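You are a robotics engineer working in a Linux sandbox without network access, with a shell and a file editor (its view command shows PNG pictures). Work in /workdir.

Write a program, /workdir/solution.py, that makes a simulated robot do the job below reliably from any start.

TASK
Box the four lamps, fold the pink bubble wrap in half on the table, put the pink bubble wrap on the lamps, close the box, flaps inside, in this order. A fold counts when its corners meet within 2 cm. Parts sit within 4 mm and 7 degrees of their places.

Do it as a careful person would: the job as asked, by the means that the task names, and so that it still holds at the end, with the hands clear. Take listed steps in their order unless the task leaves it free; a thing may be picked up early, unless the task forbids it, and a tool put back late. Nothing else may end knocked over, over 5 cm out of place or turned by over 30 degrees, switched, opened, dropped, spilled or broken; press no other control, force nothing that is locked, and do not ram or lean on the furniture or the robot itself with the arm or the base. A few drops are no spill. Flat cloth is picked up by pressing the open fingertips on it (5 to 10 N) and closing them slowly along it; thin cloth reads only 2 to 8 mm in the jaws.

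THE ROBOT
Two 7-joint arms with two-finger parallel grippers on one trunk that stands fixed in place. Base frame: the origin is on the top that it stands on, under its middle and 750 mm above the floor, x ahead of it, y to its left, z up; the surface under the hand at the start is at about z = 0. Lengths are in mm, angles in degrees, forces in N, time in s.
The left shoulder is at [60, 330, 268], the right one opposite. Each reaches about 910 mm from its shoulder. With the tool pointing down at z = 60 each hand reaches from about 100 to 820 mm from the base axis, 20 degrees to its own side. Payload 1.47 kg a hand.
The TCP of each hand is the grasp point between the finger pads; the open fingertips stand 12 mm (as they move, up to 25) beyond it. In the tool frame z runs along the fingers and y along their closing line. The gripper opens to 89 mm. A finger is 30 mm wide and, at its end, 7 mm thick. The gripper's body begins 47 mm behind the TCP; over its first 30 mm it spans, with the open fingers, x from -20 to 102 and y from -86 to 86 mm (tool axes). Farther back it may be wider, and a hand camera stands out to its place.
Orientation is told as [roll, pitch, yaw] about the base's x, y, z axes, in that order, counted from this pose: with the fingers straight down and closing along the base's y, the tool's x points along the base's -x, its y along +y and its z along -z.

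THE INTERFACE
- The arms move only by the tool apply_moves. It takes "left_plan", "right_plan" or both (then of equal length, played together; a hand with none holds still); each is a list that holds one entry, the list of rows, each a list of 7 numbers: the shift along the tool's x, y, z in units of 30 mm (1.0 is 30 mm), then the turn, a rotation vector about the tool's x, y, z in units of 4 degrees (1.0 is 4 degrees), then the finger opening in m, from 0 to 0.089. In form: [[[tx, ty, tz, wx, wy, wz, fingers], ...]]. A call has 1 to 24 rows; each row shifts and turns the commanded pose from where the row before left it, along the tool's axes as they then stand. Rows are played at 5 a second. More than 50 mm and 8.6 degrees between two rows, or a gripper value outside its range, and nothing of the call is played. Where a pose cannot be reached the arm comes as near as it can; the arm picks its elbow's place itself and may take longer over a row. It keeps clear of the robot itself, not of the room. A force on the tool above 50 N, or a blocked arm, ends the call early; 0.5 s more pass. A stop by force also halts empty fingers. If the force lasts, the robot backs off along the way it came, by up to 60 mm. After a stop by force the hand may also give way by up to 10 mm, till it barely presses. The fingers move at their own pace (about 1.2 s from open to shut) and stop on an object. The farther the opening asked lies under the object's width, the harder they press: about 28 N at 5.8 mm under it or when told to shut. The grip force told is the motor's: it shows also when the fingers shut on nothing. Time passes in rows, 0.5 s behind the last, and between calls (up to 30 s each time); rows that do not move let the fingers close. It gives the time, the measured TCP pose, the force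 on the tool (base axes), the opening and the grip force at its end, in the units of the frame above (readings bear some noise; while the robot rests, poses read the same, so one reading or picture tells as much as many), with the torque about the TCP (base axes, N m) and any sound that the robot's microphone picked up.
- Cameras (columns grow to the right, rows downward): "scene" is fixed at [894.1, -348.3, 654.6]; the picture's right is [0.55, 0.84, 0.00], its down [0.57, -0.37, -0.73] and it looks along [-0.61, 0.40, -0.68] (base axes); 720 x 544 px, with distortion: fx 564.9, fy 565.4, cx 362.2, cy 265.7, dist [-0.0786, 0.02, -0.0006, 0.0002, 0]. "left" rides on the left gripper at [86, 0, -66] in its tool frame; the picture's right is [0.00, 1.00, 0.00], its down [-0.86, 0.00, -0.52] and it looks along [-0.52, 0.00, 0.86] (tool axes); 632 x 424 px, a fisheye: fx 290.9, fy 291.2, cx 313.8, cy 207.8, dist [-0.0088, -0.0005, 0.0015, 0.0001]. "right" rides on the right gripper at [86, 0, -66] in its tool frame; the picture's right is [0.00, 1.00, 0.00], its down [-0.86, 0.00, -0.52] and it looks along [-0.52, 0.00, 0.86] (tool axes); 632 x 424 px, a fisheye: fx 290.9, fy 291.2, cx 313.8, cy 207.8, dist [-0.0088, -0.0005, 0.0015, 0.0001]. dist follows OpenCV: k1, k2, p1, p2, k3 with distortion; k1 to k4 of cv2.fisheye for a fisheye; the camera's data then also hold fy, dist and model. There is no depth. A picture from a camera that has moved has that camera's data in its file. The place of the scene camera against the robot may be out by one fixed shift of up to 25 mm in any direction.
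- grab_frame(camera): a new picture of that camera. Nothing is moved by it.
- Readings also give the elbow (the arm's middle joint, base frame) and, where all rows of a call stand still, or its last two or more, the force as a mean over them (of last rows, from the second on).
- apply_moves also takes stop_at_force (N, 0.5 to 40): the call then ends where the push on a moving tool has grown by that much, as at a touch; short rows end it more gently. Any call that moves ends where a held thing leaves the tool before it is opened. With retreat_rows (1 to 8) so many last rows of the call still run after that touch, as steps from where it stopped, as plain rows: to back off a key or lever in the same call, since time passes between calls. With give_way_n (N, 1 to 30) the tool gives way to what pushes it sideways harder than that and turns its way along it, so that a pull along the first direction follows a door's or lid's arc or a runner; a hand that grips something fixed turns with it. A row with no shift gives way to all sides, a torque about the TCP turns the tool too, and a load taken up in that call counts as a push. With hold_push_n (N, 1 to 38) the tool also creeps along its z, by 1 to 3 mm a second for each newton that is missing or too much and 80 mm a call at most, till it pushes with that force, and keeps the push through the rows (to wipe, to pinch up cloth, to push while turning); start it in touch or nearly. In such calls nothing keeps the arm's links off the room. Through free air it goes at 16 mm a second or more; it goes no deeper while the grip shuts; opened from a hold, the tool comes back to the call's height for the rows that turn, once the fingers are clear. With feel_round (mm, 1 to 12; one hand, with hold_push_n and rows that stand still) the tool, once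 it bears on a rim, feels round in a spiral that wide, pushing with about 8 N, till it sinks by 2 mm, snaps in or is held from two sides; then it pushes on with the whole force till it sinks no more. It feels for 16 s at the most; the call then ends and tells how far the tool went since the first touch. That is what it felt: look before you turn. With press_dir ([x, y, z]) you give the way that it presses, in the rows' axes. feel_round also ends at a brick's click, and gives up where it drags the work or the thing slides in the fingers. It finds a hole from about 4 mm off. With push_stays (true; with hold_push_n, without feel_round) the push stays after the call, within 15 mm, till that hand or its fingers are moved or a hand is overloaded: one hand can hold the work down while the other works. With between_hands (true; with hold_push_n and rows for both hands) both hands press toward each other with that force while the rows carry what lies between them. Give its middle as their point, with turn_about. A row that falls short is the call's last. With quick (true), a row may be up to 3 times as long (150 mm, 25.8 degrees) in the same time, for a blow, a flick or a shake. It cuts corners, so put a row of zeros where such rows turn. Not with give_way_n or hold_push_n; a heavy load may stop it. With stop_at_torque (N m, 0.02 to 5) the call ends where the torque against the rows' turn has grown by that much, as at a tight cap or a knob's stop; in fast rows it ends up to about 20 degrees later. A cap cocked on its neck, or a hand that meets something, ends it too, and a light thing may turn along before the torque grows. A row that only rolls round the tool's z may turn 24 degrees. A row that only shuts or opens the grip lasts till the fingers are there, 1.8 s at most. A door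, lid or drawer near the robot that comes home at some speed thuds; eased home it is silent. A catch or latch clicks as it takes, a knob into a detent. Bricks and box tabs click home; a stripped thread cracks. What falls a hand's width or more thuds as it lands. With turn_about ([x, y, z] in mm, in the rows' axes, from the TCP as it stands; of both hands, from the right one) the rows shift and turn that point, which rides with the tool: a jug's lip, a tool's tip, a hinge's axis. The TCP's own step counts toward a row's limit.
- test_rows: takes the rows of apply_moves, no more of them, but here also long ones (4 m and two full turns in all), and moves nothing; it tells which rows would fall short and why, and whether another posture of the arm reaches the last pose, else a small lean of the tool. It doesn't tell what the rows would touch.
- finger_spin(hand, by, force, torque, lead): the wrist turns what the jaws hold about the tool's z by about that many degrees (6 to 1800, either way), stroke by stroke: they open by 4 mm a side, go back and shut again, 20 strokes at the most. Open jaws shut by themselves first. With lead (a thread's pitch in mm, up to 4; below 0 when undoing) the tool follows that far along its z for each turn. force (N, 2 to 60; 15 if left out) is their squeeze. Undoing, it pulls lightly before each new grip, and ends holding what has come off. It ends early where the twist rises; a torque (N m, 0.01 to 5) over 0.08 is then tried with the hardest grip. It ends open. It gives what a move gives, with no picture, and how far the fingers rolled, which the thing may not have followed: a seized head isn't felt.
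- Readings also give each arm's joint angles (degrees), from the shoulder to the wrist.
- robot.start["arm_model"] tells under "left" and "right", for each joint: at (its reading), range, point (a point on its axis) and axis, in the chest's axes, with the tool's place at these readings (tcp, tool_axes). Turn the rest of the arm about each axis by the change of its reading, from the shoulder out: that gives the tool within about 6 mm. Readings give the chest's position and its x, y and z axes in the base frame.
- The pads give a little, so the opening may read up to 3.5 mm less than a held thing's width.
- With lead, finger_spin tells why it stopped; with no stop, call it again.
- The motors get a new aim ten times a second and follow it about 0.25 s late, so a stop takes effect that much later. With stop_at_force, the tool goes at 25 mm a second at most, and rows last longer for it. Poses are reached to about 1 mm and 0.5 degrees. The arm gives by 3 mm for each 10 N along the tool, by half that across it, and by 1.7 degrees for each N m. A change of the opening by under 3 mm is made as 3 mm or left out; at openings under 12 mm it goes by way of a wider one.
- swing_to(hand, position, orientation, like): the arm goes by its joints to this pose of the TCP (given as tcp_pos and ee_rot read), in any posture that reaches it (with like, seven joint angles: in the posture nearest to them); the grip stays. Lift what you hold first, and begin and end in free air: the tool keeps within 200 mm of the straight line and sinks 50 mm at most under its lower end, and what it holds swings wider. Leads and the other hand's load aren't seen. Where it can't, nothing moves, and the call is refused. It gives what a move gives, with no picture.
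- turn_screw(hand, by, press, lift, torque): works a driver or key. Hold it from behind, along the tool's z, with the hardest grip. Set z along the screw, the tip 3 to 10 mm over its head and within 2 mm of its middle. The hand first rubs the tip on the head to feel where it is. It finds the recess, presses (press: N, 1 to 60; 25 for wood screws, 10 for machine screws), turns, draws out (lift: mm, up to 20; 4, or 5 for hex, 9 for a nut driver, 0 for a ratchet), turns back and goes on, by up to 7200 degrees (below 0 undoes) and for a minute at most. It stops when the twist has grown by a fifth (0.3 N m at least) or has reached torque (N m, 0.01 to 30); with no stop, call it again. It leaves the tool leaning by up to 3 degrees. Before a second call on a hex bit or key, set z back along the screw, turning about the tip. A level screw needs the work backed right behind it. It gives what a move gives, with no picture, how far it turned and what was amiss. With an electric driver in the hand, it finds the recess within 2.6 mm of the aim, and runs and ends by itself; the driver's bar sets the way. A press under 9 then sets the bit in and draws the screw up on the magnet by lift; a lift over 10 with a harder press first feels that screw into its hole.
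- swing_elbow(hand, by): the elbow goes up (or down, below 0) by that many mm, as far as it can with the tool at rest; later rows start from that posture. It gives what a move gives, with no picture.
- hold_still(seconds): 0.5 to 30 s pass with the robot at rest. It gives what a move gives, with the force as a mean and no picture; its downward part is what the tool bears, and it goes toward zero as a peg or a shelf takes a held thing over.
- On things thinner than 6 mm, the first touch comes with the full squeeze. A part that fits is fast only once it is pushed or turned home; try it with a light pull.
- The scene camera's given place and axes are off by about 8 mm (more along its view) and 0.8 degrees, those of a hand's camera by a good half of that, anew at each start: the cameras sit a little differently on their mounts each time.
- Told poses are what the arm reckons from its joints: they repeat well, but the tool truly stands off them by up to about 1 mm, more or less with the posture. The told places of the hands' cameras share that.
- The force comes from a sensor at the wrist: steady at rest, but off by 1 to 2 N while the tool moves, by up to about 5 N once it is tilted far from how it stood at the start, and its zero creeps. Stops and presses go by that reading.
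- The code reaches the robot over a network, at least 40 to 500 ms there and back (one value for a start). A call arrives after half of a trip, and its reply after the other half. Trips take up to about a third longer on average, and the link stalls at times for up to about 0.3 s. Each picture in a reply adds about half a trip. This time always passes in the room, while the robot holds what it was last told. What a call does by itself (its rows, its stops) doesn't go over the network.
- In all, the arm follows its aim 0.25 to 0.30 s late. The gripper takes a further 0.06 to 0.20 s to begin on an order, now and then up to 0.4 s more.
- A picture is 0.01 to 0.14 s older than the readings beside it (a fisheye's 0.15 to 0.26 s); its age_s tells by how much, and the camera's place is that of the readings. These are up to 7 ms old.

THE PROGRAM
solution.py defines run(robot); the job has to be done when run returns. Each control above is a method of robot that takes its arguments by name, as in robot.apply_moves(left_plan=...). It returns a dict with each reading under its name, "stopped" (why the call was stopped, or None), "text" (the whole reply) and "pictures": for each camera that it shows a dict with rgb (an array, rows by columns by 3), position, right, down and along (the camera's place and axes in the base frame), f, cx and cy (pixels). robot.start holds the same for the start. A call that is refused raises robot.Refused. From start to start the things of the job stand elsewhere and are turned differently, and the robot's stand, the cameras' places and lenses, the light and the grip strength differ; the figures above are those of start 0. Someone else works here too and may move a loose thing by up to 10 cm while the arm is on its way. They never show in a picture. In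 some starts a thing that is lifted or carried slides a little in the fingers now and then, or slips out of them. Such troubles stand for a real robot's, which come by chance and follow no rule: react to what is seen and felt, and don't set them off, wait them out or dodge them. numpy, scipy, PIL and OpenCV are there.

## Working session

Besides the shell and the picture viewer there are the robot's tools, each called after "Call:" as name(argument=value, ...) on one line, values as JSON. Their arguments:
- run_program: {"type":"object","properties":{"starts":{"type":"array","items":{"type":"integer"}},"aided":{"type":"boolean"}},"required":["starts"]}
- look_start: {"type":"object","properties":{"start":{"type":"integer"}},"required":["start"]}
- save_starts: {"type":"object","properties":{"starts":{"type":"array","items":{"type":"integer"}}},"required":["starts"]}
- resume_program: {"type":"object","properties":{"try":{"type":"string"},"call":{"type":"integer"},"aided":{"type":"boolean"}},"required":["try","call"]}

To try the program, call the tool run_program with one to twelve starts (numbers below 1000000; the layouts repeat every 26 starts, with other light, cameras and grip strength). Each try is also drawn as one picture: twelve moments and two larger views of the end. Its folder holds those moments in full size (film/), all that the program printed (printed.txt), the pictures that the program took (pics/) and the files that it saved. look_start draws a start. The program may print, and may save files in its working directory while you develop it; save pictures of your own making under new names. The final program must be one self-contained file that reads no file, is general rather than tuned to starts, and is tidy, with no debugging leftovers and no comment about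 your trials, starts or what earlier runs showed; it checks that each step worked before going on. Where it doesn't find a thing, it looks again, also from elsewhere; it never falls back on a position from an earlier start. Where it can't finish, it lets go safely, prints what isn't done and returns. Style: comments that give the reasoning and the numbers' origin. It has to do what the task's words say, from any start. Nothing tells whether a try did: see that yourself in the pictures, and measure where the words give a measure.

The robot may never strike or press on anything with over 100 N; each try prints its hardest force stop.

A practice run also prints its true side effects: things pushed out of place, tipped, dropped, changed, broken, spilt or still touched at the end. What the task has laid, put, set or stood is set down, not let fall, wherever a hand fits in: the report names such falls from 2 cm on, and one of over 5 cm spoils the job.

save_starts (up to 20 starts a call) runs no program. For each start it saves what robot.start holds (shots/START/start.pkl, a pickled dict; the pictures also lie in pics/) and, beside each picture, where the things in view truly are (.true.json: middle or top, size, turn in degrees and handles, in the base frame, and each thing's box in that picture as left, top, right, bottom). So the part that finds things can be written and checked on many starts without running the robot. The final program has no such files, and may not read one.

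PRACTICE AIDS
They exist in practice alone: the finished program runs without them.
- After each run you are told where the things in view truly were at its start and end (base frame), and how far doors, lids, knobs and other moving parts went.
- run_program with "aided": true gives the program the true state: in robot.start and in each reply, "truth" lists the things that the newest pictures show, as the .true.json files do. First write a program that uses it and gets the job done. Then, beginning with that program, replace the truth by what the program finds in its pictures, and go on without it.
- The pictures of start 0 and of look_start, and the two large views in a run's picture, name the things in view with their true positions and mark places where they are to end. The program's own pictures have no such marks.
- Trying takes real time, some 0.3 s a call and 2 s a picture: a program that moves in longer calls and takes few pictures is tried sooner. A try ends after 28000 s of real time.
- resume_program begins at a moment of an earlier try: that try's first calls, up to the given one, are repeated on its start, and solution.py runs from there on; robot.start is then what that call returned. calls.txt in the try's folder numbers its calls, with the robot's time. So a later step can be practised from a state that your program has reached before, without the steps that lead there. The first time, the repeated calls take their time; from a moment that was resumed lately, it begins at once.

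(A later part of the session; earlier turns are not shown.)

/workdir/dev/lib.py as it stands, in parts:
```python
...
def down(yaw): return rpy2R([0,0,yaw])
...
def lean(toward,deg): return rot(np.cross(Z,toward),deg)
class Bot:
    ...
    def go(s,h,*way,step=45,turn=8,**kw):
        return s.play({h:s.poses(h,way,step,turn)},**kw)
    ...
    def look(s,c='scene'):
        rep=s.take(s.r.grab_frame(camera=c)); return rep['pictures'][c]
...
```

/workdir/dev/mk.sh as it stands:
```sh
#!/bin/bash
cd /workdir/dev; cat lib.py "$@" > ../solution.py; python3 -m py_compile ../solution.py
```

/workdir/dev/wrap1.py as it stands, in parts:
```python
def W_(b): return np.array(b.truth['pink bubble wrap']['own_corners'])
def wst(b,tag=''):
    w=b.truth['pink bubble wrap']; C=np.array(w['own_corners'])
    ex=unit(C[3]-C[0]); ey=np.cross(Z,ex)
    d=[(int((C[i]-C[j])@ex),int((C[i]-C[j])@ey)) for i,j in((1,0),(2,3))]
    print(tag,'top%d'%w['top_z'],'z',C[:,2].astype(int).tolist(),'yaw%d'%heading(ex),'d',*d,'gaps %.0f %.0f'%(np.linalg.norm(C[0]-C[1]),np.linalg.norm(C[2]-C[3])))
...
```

Call:
run_program(starts=[6,9,22,24,32,35], aided=true)

```text
start 6: the program ran to its end; ended at 64 s after 19 calls; force stops 0; side effects: none; picture: runs/034_start6/film.png
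truly, at the start (base frame, mm): mailer box middle [287.0, -130.0, 30.0], turned -87.0 degrees; long wrapped lamp middle [317.0, 308.0, 21.0], turned -89.0 degrees; short wrapped lamp middle [278.0, 231.0, 21.0], turned -91.0 degrees; long wrapped lamp middle [316.0, 160.0, 21.0], turned -85.0 degrees; long wrapped lamp middle [346.0, 66.0, 21.0], turned -69.0 degrees; pink bubble wrap middle [540.0, 165.0, 2.0], its own corners [[458.0, 320.0, 2.0], [458.0, 10.0, 3.0], [622.0, 10.0, 2.0], [622.0, 320.0, 2.0]], 100% lying open; table top [350.0, 100.0, 0.0], turned -90.0 degrees; lamps top [287.0, -130.0, 45.0], turned -87.0 degrees; mailer box lid middle [467.0, -121.0, 60.0], turned to 180.9 degrees (shut 0.0, open 180.0); mailer box tuck flap middle [560.0, -116.0, 74.0], turned to 68.0 degrees (shut 90.0, open 0.0); mailer box left flap middle [283.0, 7.0, 58.0], turned to 180.1 degrees (shut 0.0, open 180.0); white weighing tray middle [295.0, 408.0, 13.0], turned -90.0 degrees; mailer box right flap middle [296.0, -262.0, 76.0], turned to 152.1 degrees (shut 0.0, open 180.0); green pass sticker middle [350.0, 509.0, 1.0], turned -70.0 degrees; green pass sticker middle [300.0, 505.0, 1.0], turned -80.0 degrees; sticker sheet middle [300.0, 505.0, 0.0], turned -86.0 degrees
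truly, at the end (base frame, mm): mailer box middle [287.0, -130.0, 30.0], turned -87.0 degrees; long wrapped lamp middle [317.0, 308.0, 21.0], turned -89.0 degrees; short wrapped lamp middle [278.0, 231.0, 21.0], turned -91.0 degrees; long wrapped lamp middle [316.0, 160.0, 21.0], turned -85.0 degrees; long wrapped lamp middle [346.0, 66.0, 21.0], turned -69.0 degrees; pink bubble wrap middle [544.0, 257.0, 15.0], its own corners [[469.0, 198.0, 2.0], [472.0, 164.0, 3.0], [634.0, 194.0, 6.0], [634.0, 207.0, 2.0]], 50% lying open; table top [350.0, 100.0, 0.0], turned -90.0 degrees; lamps top [287.0, -130.0, 45.0], turned -87.0 degrees; marker pen middle [460.0, 520.0, 9.0], turned -70.0 degrees; mailer box right flap middle [296.0, -262.0, 76.0], turned to 152.1 degrees (shut 0.0, open 180.0); packing card middle [580.0, 570.0, 1.0], turned -2.0 degrees; green pass sticker middle [350.0, 509.0, 1.0], turned -70.0 degrees; white weighing tray middle [295.0, 408.0, 13.0], turned -90.0 degrees; rubber stamp middle [710.0, 580.0, 39.0], turned -80.0 degrees; green pass sticker middle [300.0, 505.0, 1.0], turned -80.0 degrees; sticker sheet middle [300.0, 505.0, 0.0], turned -86.0 degrees
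truly, parts that move: mailer box lid turns from 0 (shut) to 180 (open) degrees: 180.9 at the start, 180.9 to 180.9 on the way, 180.9 at the end; mailer box tuck flap turns from 90 (shut) to 0 (open) degrees: 68 at the start, 68 to 68 on the way, 68 at the end; mailer box left flap turns from 0 (shut) to 180 (open) degrees: 180.1 at the start, 180.1 to 180.1 on the way, 180.1 at the end; mailer box right flap turns from 0 (shut) to 180 (open) degrees: 152.1 at the start, 152.1 to 152.1 on the way, 152.1 at the end
(9, 75, 0, 3, 8)
pinched 7.6 11.0
laid top34 z [2, 7, 7, 2] yaw2 d (-7, -16) (-7, -8) gaps 19 12
TABLE top43 z [2, 2, 3, 2] yaw2 d (-7, -18) (-8, -9) gaps 20 13
AGAIN a3 w7.3 top42 z [2, 3, 6, 2] yaw3 d (1, -34) (0, -12) gaps 34 14

start 9: the program ran to its end; ended at 60 s after 19 calls; force stops 0; side effects: none; picture: runs/034_start9/film.png
truly, at the start (base frame, mm): mailer box middle [296.0, -216.0, 30.0], turned -95.0 degrees; long wrapped lamp middle [280.0, 202.0, 21.0], turned -91.0 degrees; short wrapped lamp middle [310.0, 130.0, 21.0], turned -88.0 degrees; long wrapped lamp middle [307.0, 63.0, 21.0], turned -88.0 degrees; long wrapped lamp middle [345.0, -4.0, 21.0], turned -88.0 degrees; pink bubble wrap middle [540.0, 65.0, 2.0], its own corners [[458.0, 220.0, 2.0], [457.0, -90.0, 3.0], [622.0, -90.0, 2.0], [623.0, 220.0, 2.0]], 100% lying open; table top [350.0, 0.0, 0.0], turned -90.0 degrees; lamps top [296.0, -216.0, 45.0], turned -95.0 degrees; mailer box lid middle [475.0, -233.0, 60.0], turned to 180.9 degrees (shut 0.0, open 180.0); mailer box left flap middle [311.0, -80.0, 58.0], turned to 180.1 degrees (shut 0.0, open 180.0); mailer box tuck flap middle [568.0, -241.0, 74.0], turned to 68.0 degrees (shut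 90.0, open 0.0); mailer box right flap middle [286.0, -349.0, 76.0], turned to 152.1 degrees (shut 0.0, open 180.0); white weighing tray middle [295.0, 308.0, 13.0], turned -90.0 degrees; green pass sticker middle [350.0, 408.0, 1.0], turned -70.0 degrees; green pass sticker middle [300.0, 405.0, 1.0], turned -80.0 degrees; sticker sheet middle [300.0, 405.0, 0.0], turned -86.0 degrees
truly, at the end (base frame, mm): mailer box middle [296.0, -216.0, 30.0], turned -95.0 degrees; long wrapped lamp middle [280.0, 202.0, 21.0], turned -91.0 degrees; short wrapped lamp middle [310.0, 130.0, 21.0], turned -88.0 degrees; long wrapped lamp middle [307.0, 63.0, 21.0], turned -88.0 degrees; long wrapped lamp middle [345.0, -4.0, 21.0], turned -88.0 degrees; pink bubble wrap middle [540.0, 164.0, 13.0], its own corners [[457.0, 101.0, 2.0], [458.0, 89.0, 7.0], [622.0, 100.0, 10.0], [621.0, 88.0, 2.0]], 48% lying open; table top [350.0, 0.0, 0.0], turned -90.0 degrees; lamps top [296.0, -216.0, 45.0], turned -95.0 degrees; marker pen middle [460.0, 420.0, 9.0], turned -70.0 degrees; mailer box right flap middle [286.0, -349.0, 76.0], turned to 152.1 degrees (shut 0.0, open 180.0); packing card middle [580.0, 470.0, 1.0], turned -2.0 degrees; green pass sticker middle [350.0, 408.0, 1.0], turned -70.0 degrees; white weighing tray middle [295.0, 308.0, 13.0], turned -90.0 degrees; mailer box lid middle [475.0, -233.0, 60.0], turned to 180.9 degrees (shut 0.0, open 180.0); rubber stamp middle [710.0, 480.0, 39.0], turned -80.0 degrees; green pass sticker middle [300.0, 405.0, 1.0], turned -80.0 degrees
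truly, parts that move: mailer box lid turns from 0 (shut) to 180 (open) degrees: 180.9 at the start, 180.9 to 180.9 on the way, 180.9 at the end; mailer box left flap turns from 0 (shut) to 180 (open) degrees: 180.1 at the start, 180.1 to 180.1 on the way, 180.1 at the end; mailer box tuck flap turns from 90 (shut) to 0 (open) degrees: 68 at the start, 68 to 68 on the way, 68 at the end; mailer box right flap turns from 0 (shut) to 180 (open) degrees: 152.1 at the start, 152.1 to 152.1 on the way, 152.1 at the end
(11, 60, 0, 3, 0)
pinched 6.8 18.3
laid top35 z [2, 7, 7, 2] yaw-3 d (-8, -10) (-7, -4) gaps 14 10
TABLE top44 z [2, 2, 5, 2] yaw-3 d (-8, -11) (-8, -6) gaps 14 11
AGAIN a-2 w8.0 top38 z [2, 7, 10, 2] yaw-4 d (1, -11) (0, 12) gaps 13 14

start 22: the program ran to its end; ended at 59 s after 19 calls; force stops 0; side effects: none; picture: runs/034_start22/film.png
truly, at the start (base frame, mm): mailer box middle [385.0, -196.0, 30.0], turned -95.0 degrees; long wrapped lamp middle [351.0, 259.0, 21.0], turned -84.0 degrees; short wrapped lamp middle [349.0, 186.0, 21.0], turned -89.0 degrees; long wrapped lamp middle [318.0, 110.0, 21.0], turned -87.0 degrees; long wrapped lamp middle [247.0, 6.0, 21.0], turned -68.0 degrees; pink bubble wrap middle [540.0, 115.0, 2.0], its own corners [[458.0, 270.0, 2.0], [458.0, -40.0, 3.0], [622.0, -40.0, 2.0], [622.0, 270.0, 2.0]], 100% lying open; table top [350.0, 50.0, 0.0], turned -90.0 degrees; lamps top [385.0, -196.0, 45.0], turned -95.0 degrees; mailer box left flap middle [399.0, -60.0, 58.0], turned to 180.1 degrees (shut 0.0, open 180.0); mailer box lid middle [564.0, -212.0, 60.0], turned to 180.9 degrees (shut 0.0, open 180.0); mailer box tuck flap middle [657.0, -219.0, 74.0], turned to 68.0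 degrees (shut 90.0, open 0.0); white weighing tray middle [295.0, 358.0, 13.0], turned -90.0 degrees; mailer box right flap middle [376.0, -329.0, 76.0], turned to 152.1 degrees (shut 0.0, open 180.0); marker pen middle [460.0, 470.0, 9.0], turned -70.0 degrees; green pass sticker middle [350.0, 459.0, 1.0], turned -70.0 degrees; green pass sticker middle [300.0, 455.0, 1.0], turned -80.0 degrees
truly, at the end (base frame, mm): mailer box middle [385.0, -196.0, 30.0], turned -95.0 degrees; long wrapped lamp middle [351.0, 259.0, 21.0], turned -84.0 degrees; short wrapped lamp middle [349.0, 186.0, 21.0], turned -89.0 degrees; long wrapped lamp middle [318.0, 110.0, 21.0], turned -87.0 degrees; long wrapped lamp middle [247.0, 6.0, 21.0], turned -68.0 degrees; pink bubble wrap middle [545.0, 206.0, 16.0], its own corners [[461.0, 143.0, 2.0], [475.0, 124.0, 3.0], [638.0, 145.0, 9.0], [626.0, 141.0, 2.0]], 48% lying open; table top [350.0, 50.0, 0.0], turned -90.0 degrees; lamps top [385.0, -196.0, 45.0], turned -95.0 degrees; marker pen middle [460.0, 470.0, 9.0], turned -70.0 degrees; mailer box right flap middle [376.0, -329.0, 76.0], turned to 152.1 degrees (shut 0.0, open 180.0); packing card middle [580.0, 520.0, 1.0], turned -2.0 degrees; green pass sticker middle [350.0, 459.0, 1.0], turned -70.0 degrees; white weighing tray middle [295.0, 358.0, 13.0], turned -90.0 degrees; rubber stamp middle [710.0, 530.0, 39.0], turned -80.0 degrees; green pass sticker middle [300.0, 455.0, 1.0], turned -80.0 degrees; sticker sheet middle [300.0, 455.0, 0.0], turned -86.0 degrees
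truly, parts that move: mailer box left flap turns from 0 (shut) to 180 (open) degrees: 180.1 at the start, 180.1 to 180.1 on the way, 180.1 at the end; mailer box lid turns from 0 (shut) to 180 (open) degrees: 180.9 at the start, 180.9 to 180.9 on the way, 180.9 at the end; mailer box tuck flap turns from 90 (shut) to 0 (open) degrees: 68 at the start, 68 to 68 on the way, 68 at the end; mailer box right flap turns from 0 (shut) to 180 (open) degrees: 152.1 at the start, 152.1 to 152.1 on the way, 152.1 at the end
(11, 60, 0, 1, 8)
pinched 7.2 12.5
laid top35 z [2, 9, 11, 2] yaw-2 d (-4, -11) (-4, -4) gaps 14 11
TABLE top43 z [2, 3, 9, 2] yaw-3 d (4, -22) (3, -9) gaps 23 13
AGAIN a0 w6.8 top43 z [2, 3, 9, 2] yaw0 d (14, -18) (11, 4) gaps 24 14

start 24: the program ran to its end; ended at 64 s after 19 calls; force stops 0; side effects: none; picture: runs/034_start24/film.png
truly, at the start (base frame, mm): mailer box middle [333.0, -185.0, 30.0], turned -94.0 degrees; long wrapped lamp middle [291.0, 263.0, 21.0], turned -88.0 degrees; short wrapped lamp middle [287.0, 175.0, 21.0], turned -91.0 degrees; long wrapped lamp middle [346.0, 112.0, 21.0], turned -93.0 degrees; long wrapped lamp middle [351.0, 9.0, 21.0], turned -119.0 degrees; pink bubble wrap middle [540.0, 115.0, 2.0], its own corners [[458.0, 270.0, 2.0], [458.0, -40.0, 3.0], [622.0, -40.0, 2.0], [623.0, 270.0, 2.0]], 100% lying open; table top [350.0, 50.0, 0.0], turned -90.0 degrees; lamps top [333.0, -185.0, 45.0], turned -94.0 degrees; mailer box lid middle [513.0, -197.0, 60.0], turned to 180.9 degrees (shut 0.0, open 180.0); mailer box left flap middle [345.0, -49.0, 58.0], turned to 180.1 degrees (shut 0.0, open 180.0); mailer box tuck flap middle [606.0, -203.0, 74.0], turned to 68.0 degrees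 (shut 90.0, open 0.0); mailer box right flap middle [327.0, -318.0, 76.0], turned to 152.1 degrees (shut 0.0, open 180.0); white weighing tray middle [295.0, 358.0, 13.0], turned -90.0 degrees; green pass sticker middle [350.0, 458.0, 1.0], turned -70.0 degrees; marker pen middle [460.0, 470.0, 9.0], turned -70.0 degrees; green pass sticker middle [300.0, 455.0, 1.0], turned -80.0 degrees
truly, at the end (base frame, mm): mailer box middle [333.0, -185.0, 30.0], turned -94.0 degrees; long wrapped lamp middle [291.0, 263.0, 21.0], turned -88.0 degrees; short wrapped lamp middle [287.0, 175.0, 21.0], turned -91.0 degrees; long wrapped lamp middle [346.0, 112.0, 21.0], turned -93.0 degrees; long wrapped lamp middle [351.0, 9.0, 21.0], turned -119.0 degrees; pink bubble wrap middle [536.0, 218.0, 16.0], its own corners [[462.0, 153.0, 2.0], [445.0, 150.0, 6.0], [610.0, 148.0, 6.0], [627.0, 151.0, 2.0]], 48% lying open; table top [350.0, 50.0, 0.0], turned -90.0 degrees; lamps top [333.0, -185.0, 45.0], turned -94.0 degrees; marker pen middle [460.0, 470.0, 9.0], turned -70.0 degrees; mailer box right flap middle [327.0, -318.0, 76.0], turned to 152.1 degrees (shut 0.0, open 180.0); packing card middle [580.0, 520.0, 1.0], turned -2.0 degrees; green pass sticker middle [350.0, 458.0, 1.0], turned -70.0 degrees; white weighing tray middle [295.0, 358.0, 13.0], turned -90.0 degrees; rubber stamp middle [710.0, 530.0, 39.0], turned -80.0 degrees; green pass sticker middle [300.0, 455.0, 1.0], turned -80.0 degrees; sticker sheet middle [300.0, 455.0, 0.0], turned -86.0 degrees
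truly, parts that move: mailer box lid turns from 0 (shut) to 180 (open) degrees: 180.9 at the start, 180.9 to 180.9 on the way, 180.9 at the end; mailer box left flap turns from 0 (shut) to 180 (open) degrees: 180.1 at the start, 180.1 to 180.1 on the way, 180.1 at the end; mailer box tuck flap turns from 90 (shut) to 0 (open) degrees: 68 at the start, 68 to 68 on the way, 68 at the end; mailer box right flap turns from 0 (shut) to 180 (open) degrees: 152.1 at the start, 152.1 to 152.1 on the way, 152.1 at the end
(13, 60, -2, 4, 8)
pinched 7.1 14.6
laid top32 z [2, 7, 7, 2] yaw-2 d (-13, -10) (-13, -7) gaps 18 16
TABLE top44 z [2, 4, 3, 2] yaw-3 d (-20, -8) (-20, -11) gaps 22 23
AGAIN a-4 w6.9 top42 z [2, 6, 6, 2] yaw0 d (-16, -3) (-16, -3) gaps 18 18

start 32: the program ran to its end; ended at 53 s after 19 calls; force stops 0; side effects: none; picture: runs/034_start32/film.png
truly, at the start (base frame, mm): mailer box middle [287.0, -130.0, 30.0], turned -87.0 degrees; long wrapped lamp middle [317.0, 308.0, 21.0], turned -89.0 degrees; short wrapped lamp middle [278.0, 231.0, 21.0], turned -91.0 degrees; long wrapped lamp middle [316.0, 160.0, 21.0], turned -85.0 degrees; long wrapped lamp middle [346.0, 66.0, 21.0], turned -69.0 degrees; pink bubble wrap middle [540.0, 165.0, 2.0], its own corners [[458.0, 320.0, 2.0], [458.0, 10.0, 3.0], [622.0, 10.0, 2.0], [622.0, 320.0, 2.0]], 100% lying open; table top [350.0, 100.0, 0.0], turned -90.0 degrees; lamps top [287.0, -130.0, 45.0], turned -87.0 degrees; mailer box lid middle [467.0, -121.0, 60.0], turned to 180.9 degrees (shut 0.0, open 180.0); mailer box tuck flap middle [560.0, -116.0, 74.0], turned to 68.0 degrees (shut 90.0, open 0.0); mailer box left flap middle [283.0, 7.0, 58.0], turned to 180.1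 degrees (shut 0.0, open 180.0); white weighing tray middle [295.0, 408.0, 13.0], turned -90.0 degrees; marker pen middle [460.0, 520.0, 9.0], turned -70.0 degrees; mailer box right flap middle [296.0, -262.0, 76.0], turned to 152.1 degrees (shut 0.0, open 180.0); green pass sticker middle [350.0, 509.0, 1.0], turned -70.0 degrees; green pass sticker middle [300.0, 505.0, 1.0], turned -80.0 degrees
truly, at the end (base frame, mm): mailer box middle [287.0, -130.0, 30.0], turned -87.0 degrees; long wrapped lamp middle [317.0, 308.0, 21.0], turned -89.0 degrees; short wrapped lamp middle [278.0, 231.0, 21.0], turned -91.0 degrees; long wrapped lamp middle [316.0, 160.0, 21.0], turned -85.0 degrees; long wrapped lamp middle [346.0, 66.0, 21.0], turned -69.0 degrees; pink bubble wrap middle [549.0, 253.0, 16.0], its own corners [[485.0, 177.0, 2.0], [482.0, 160.0, 2.0], [642.0, 200.0, 5.0], [647.0, 207.0, 2.0]], 49% lying open; table top [350.0, 100.0, 0.0], turned -90.0 degrees; lamps top [287.0, -130.0, 45.0], turned -87.0 degrees; marker pen middle [460.0, 520.0, 9.0], turned -70.0 degrees; mailer box right flap middle [296.0, -262.0, 76.0], turned to 152.1 degrees (shut 0.0, open 180.0); packing card middle [580.0, 570.0, 1.0], turned -2.0 degrees; green pass sticker middle [350.0, 509.0, 1.0], turned -70.0 degrees; white weighing tray middle [295.0, 408.0, 13.0], turned -90.0 degrees; rubber stamp middle [710.0, 580.0, 39.0], turned -80.0 degrees; blue bin middle [400.0, -482.0, 65.0], turned -96.0 degrees; green pass sticker middle [300.0, 505.0, 1.0], turned -80.0 degrees
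truly, parts that move: mailer box lid turns from 0 (shut) to 180 (open) degrees: 180.9 at the start, 180.9 to 180.9 on the way, 180.9 at the end; mailer box tuck flap turns from 90 (shut) to 0 (open) degrees: 68 at the start, 68 to 68 on the way, 68 at the end; mailer box left flap turns from 0 (shut) to 180 (open) degrees: 180.1 at the start, 180.1 to 180.1 on the way, 180.1 at the end; mailer box right flap turns from 0 (shut) to 180 (open) degrees: 152.1 at the start, 152.1 to 152.1 on the way, 152.1 at the end
(14, 48, 0, 3, 8)
pinched 6.0 26.6
laid top38 z [2, 10, 7, 2] yaw8 d (-20, -7) (-20, -16) gaps 23 27
TABLE top46 z [2, 4, 2, 2] yaw8 d (-17, -8) (-18, -14) gaps 20 23
AGAIN a5 w7.1 top41 z [2, 2, 5, 2] yaw10 d (-6, -16) (-6, -5) gaps 17 9

start 35: the program ran to its end; ended at 57 s after 19 calls; force stops 1, the hardest at 50 N; side effects: none; picture: runs/034_start35/film.png
truly, at the start (base frame, mm): mailer box middle [296.0, -216.0, 30.0], turned -95.0 degrees; long wrapped lamp middle [280.0, 202.0, 21.0], turned -91.0 degrees; short wrapped lamp middle [310.0, 130.0, 21.0], turned -88.0 degrees; long wrapped lamp middle [307.0, 63.0, 21.0], turned -88.0 degrees; long wrapped lamp middle [345.0, -4.0, 21.0], turned -88.0 degrees; pink bubble wrap middle [540.0, 65.0, 2.0], its own corners [[458.0, 220.0, 2.0], [457.0, -90.0, 3.0], [622.0, -90.0, 2.0], [623.0, 220.0, 2.0]], 100% lying open; table top [350.0, 0.0, 0.0], turned -90.0 degrees; lamps top [296.0, -216.0, 45.0], turned -95.0 degrees; mailer box left flap middle [311.0, -80.0, 58.0], turned to 180.1 degrees (shut 0.0, open 180.0); mailer box lid middle [475.0, -233.0, 60.0], turned to 180.9 degrees (shut 0.0, open 180.0); mailer box tuck flap middle [568.0, -241.0, 74.0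], turned to 68.0 degrees (shut 90.0, open 0.0); mailer box right flap middle [286.0, -349.0, 76.0], turned to 152.1 degrees (shut 0.0, open 180.0); white weighing tray middle [295.0, 308.0, 13.0], turned -90.0 degrees; green pass sticker middle [350.0, 408.0, 1.0], turned -70.0 degrees; green pass sticker middle [300.0, 405.0, 1.0], turned -80.0 degrees; sticker sheet middle [300.0, 405.0, 0.0], turned -86.0 degrees
truly, at the end (base frame, mm): mailer box middle [296.0, -216.0, 30.0], turned -95.0 degrees; long wrapped lamp middle [280.0, 202.0, 21.0], turned -91.0 degrees; short wrapped lamp middle [310.0, 130.0, 21.0], turned -88.0 degrees; long wrapped lamp middle [307.0, 63.0, 21.0], turned -88.0 degrees; long wrapped lamp middle [345.0, -4.0, 21.0], turned -88.0 degrees; pink bubble wrap middle [537.0, 160.0, 16.0], its own corners [[458.0, 99.0, 2.0], [452.0, 84.0, 2.0], [617.0, 88.0, 6.0], [623.0, 92.0, 2.0]], 49% lying open; table top [350.0, 0.0, 0.0], turned -90.0 degrees; lamps top [296.0, -216.0, 45.0], turned -95.0 degrees; marker pen middle [460.0, 420.0, 9.0], turned -70.0 degrees; mailer box right flap middle [286.0, -349.0, 76.0], turned to 152.1 degrees (shut 0.0, open 180.0); packing card middle [580.0, 470.0, 1.0], turned -2.0 degrees; green pass sticker middle [350.0, 408.0, 1.0], turned -70.0 degrees; white weighing tray middle [295.0, 308.0, 13.0], turned -90.0 degrees; mailer box lid middle [475.0, -233.0, 60.0], turned to 180.9 degrees (shut 0.0, open 180.0); rubber stamp middle [710.0, 480.0, 39.0], turned -80.0 degrees; green pass sticker middle [300.0, 405.0, 1.0], turned -80.0 degrees
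truly, parts that move: mailer box left flap turns from 0 (shut) to 180 (open) degrees: 180.1 at the start, 180.1 to 180.1 on the way, 180.1 at the end; mailer box lid turns from 0 (shut) to 180 (open) degrees: 180.9 at the start, 180.9 to 180.9 on the way, 180.9 at the end; mailer box tuck flap turns from 90 (shut) to 0 (open) degrees: 68 at the start, 68 to 68 on the way, 68 at the end; mailer box right flap turns from 0 (shut) to 180 (open) degrees: 152.1 at the start, 152.1 to 152.1 on the way, 152.1 at the end
(11, 60, 2, 5, 8)
pinched 7.5 12.8
laid top33 z [2, 7, 4, 2] yaw-1 d (-31, 1) (-32, -20) gaps 31 39
TABLE top43 z [2, 4, 2, 2] yaw-1 d (-16, -8) (-16, -11) gaps 19 20
   stopped: stopped in row 4 (left hand): the force on the tool passed its limit at 50 N (the readings are from after the stop); the
AGAIN a-2 w7.5 top40 z [2, 2, 6, 2] yaw-2 d (-5, -15) (-5, -4) gaps 16 8
```

```bash
cd /workdir; cat runs/034_start9/calls.txt | tr '\n' ';'; cat >> dev/lib.py <<'E'
def viewpose(target,dist,az,tilt,off=21):
    """camera looks along heading az, tilt degrees from the vertical"""
    f=np.array([np.cos(np.radians(az)),np.sin(np.radians(az)),0]); d=f*np.sin(np.radians(tilt))-Z*np.cos(np.radians(tilt))
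    R=lean(-f,tilt-off)@down(az)
    return np.asarray(target,float)-d*dist-R@np.array([86,0,-66.]),R
E
cat > dev/e19.py <<'E'
def run(robot):
    b=Bot(robot); h='left'; b.look(); wst(b); m=W_(b).mean(0)
    for az,tilt,dist in ((180,0,220),(90,0,220),(90,30,200),(90,55,200),(180,50,230),(-90,30,230)):
        p,R=viewpose(m+[0,25,0],dist,az,tilt); b.go(h,([*b.p[h][:2],max(b.p[h][2],140)],),(p,R,89),(None,None,None,2)); b.look(h)
E
dev/mk.sh wrap1.py e19.py
```

```text
1 2.5 s apply_moves;2 6.7 s swing_to;3 8.4 s apply_moves;4 10.4 s apply_moves;5 15.7 s apply_moves;6 18.3 s apply_moves;7 20.7 s apply_moves;8 25.5 s apply_moves;9 27.8 s apply_moves;10 29.6 s apply_moves;11 32.3 s hold_still;12 34.3 s apply_moves;13 36.0 s apply_moves;14 44.1 s apply_moves;15 47.9 s apply_moves;16 52.6 s apply_moves;17 55.0 s apply_moves;18 56.8 s apply_moves;19 59.5 s hold_still;
```

Call:
resume_program(try="runs/034_start9", call=19, aided=true)

```text
start 9: the program ran to its end; ended at 83 s after 13 calls; force stops 0; side effects: none; picture: runs/035_start9/film.png
truly, at the start (base frame, mm): mailer box middle [296.0, -216.0, 30.0], turned -95.0 degrees; long wrapped lamp middle [280.0, 202.0, 21.0], turned -91.0 degrees; short wrapped lamp middle [310.0, 130.0, 21.0], turned -88.0 degrees; long wrapped lamp middle [307.0, 63.0, 21.0], turned -88.0 degrees; long wrapped lamp middle [345.0, -4.0, 21.0], turned -88.0 degrees; pink bubble wrap middle [540.0, 65.0, 2.0], its own corners [[458.0, 220.0, 2.0], [457.0, -90.0, 3.0], [622.0, -90.0, 2.0], [623.0, 220.0, 2.0]], 100% lying open; table top [350.0, 0.0, 0.0], turned -90.0 degrees; lamps top [296.0, -216.0, 45.0], turned -95.0 degrees; mailer box lid middle [475.0, -233.0, 60.0], turned to 180.9 degrees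 (shut 0.0, open 180.0); mailer box left flap middle [311.0, -80.0, 58.0], turned to 180.1 degrees (shut 0.0, open 180.0); mailer box tuck flap middle [568.0, -241.0, 74.0], turned to 68.0 degrees (shut 90.0, open 0.0); mailer box right flap middle [286.0, -349.0, 76.0], turned to 152.1 degrees (shut 0.0, open 180.0); white weighing tray middle [295.0, 308.0, 13.0], turned -90.0 degrees; green pass sticker middle [350.0, 408.0, 1.0], turned -70.0 degrees; green pass sticker middle [300.0, 405.0, 1.0], turned -80.0 degrees; sticker sheet middle [300.0, 405.0, 0.0], turned -86.0 degrees
truly, at the end (base frame, mm): mailer box middle [296.0, -216.0, 30.0], turned -95.0 degrees; long wrapped lamp middle [280.0, 202.0, 21.0], turned -91.0 degrees; short wrapped lamp middle [310.0, 130.0, 21.0], turned -88.0 degrees; long wrapped lamp middle [307.0, 63.0, 21.0], turned -88.0 degrees; long wrapped lamp middle [345.0, -4.0, 21.0], turned -88.0 degrees; pink bubble wrap middle [540.0, 164.0, 13.0], its own corners [[457.0, 101.0, 2.0], [458.0, 89.0, 7.0], [622.0, 100.0, 10.0], [621.0, 88.0, 2.0]], 48% lying open; table top [350.0, 0.0, 0.0], turned -90.0 degrees; lamps top [296.0, -216.0, 45.0], turned -95.0 degrees; mailer box right flap middle [286.0, -349.0, 76.0], turned to 152.1 degrees (shut 0.0, open 180.0); mailer box lid middle [475.0, -233.0, 60.0], turned to 180.9 degrees (shut 0.0, open 180.0); marker pen middle [460.0, 420.0, 9.0], turned -70.0 degrees; mailer box left flap middle [311.0, -80.0, 58.0], turned to 180.1 degrees (shut 0.0, open 180.0); white weighing tray middle [295.0, 308.0, 13.0], turned -90.0 degrees; mailer box tuck flap middle [568.0, -241.0, 74.0], turned to 68.0 degrees (shut 90.0, open 0.0); green pass sticker middle [350.0, 408.0, 1.0],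 turned -70.0 degrees; packing card middle [580.0, 470.0, 1.0], turned -2.0 degrees
truly, parts that move: mailer box lid turns from 0 (shut) to 180 (open) degrees: 180.9 at the start, 180.9 to 180.9 on the way, 180.9 at the end; mailer box left flap turns from 0 (shut) to 180 (open) degrees: 180.1 at the start, 180.1 to 180.1 on the way, 180.1 at the end; mailer box tuck flap turns from 90 (shut) to 0 (open) degrees: 68 at the start, 68 to 68 on the way, 68 at the end; mailer box right flap turns from 0 (shut) to 180 (open) degrees: 152.1 at the start, 152.1 to 152.1 on the way, 152.1 at the end
 top38 z [2, 7, 10, 2] yaw-4 d (1, -11) (0, 12) gaps 13 14
```

```bash
cd /workdir; python3 dev/mont.py last -6 0 left 3 632
```

```text
/workdir/runs/035_start9 6
```

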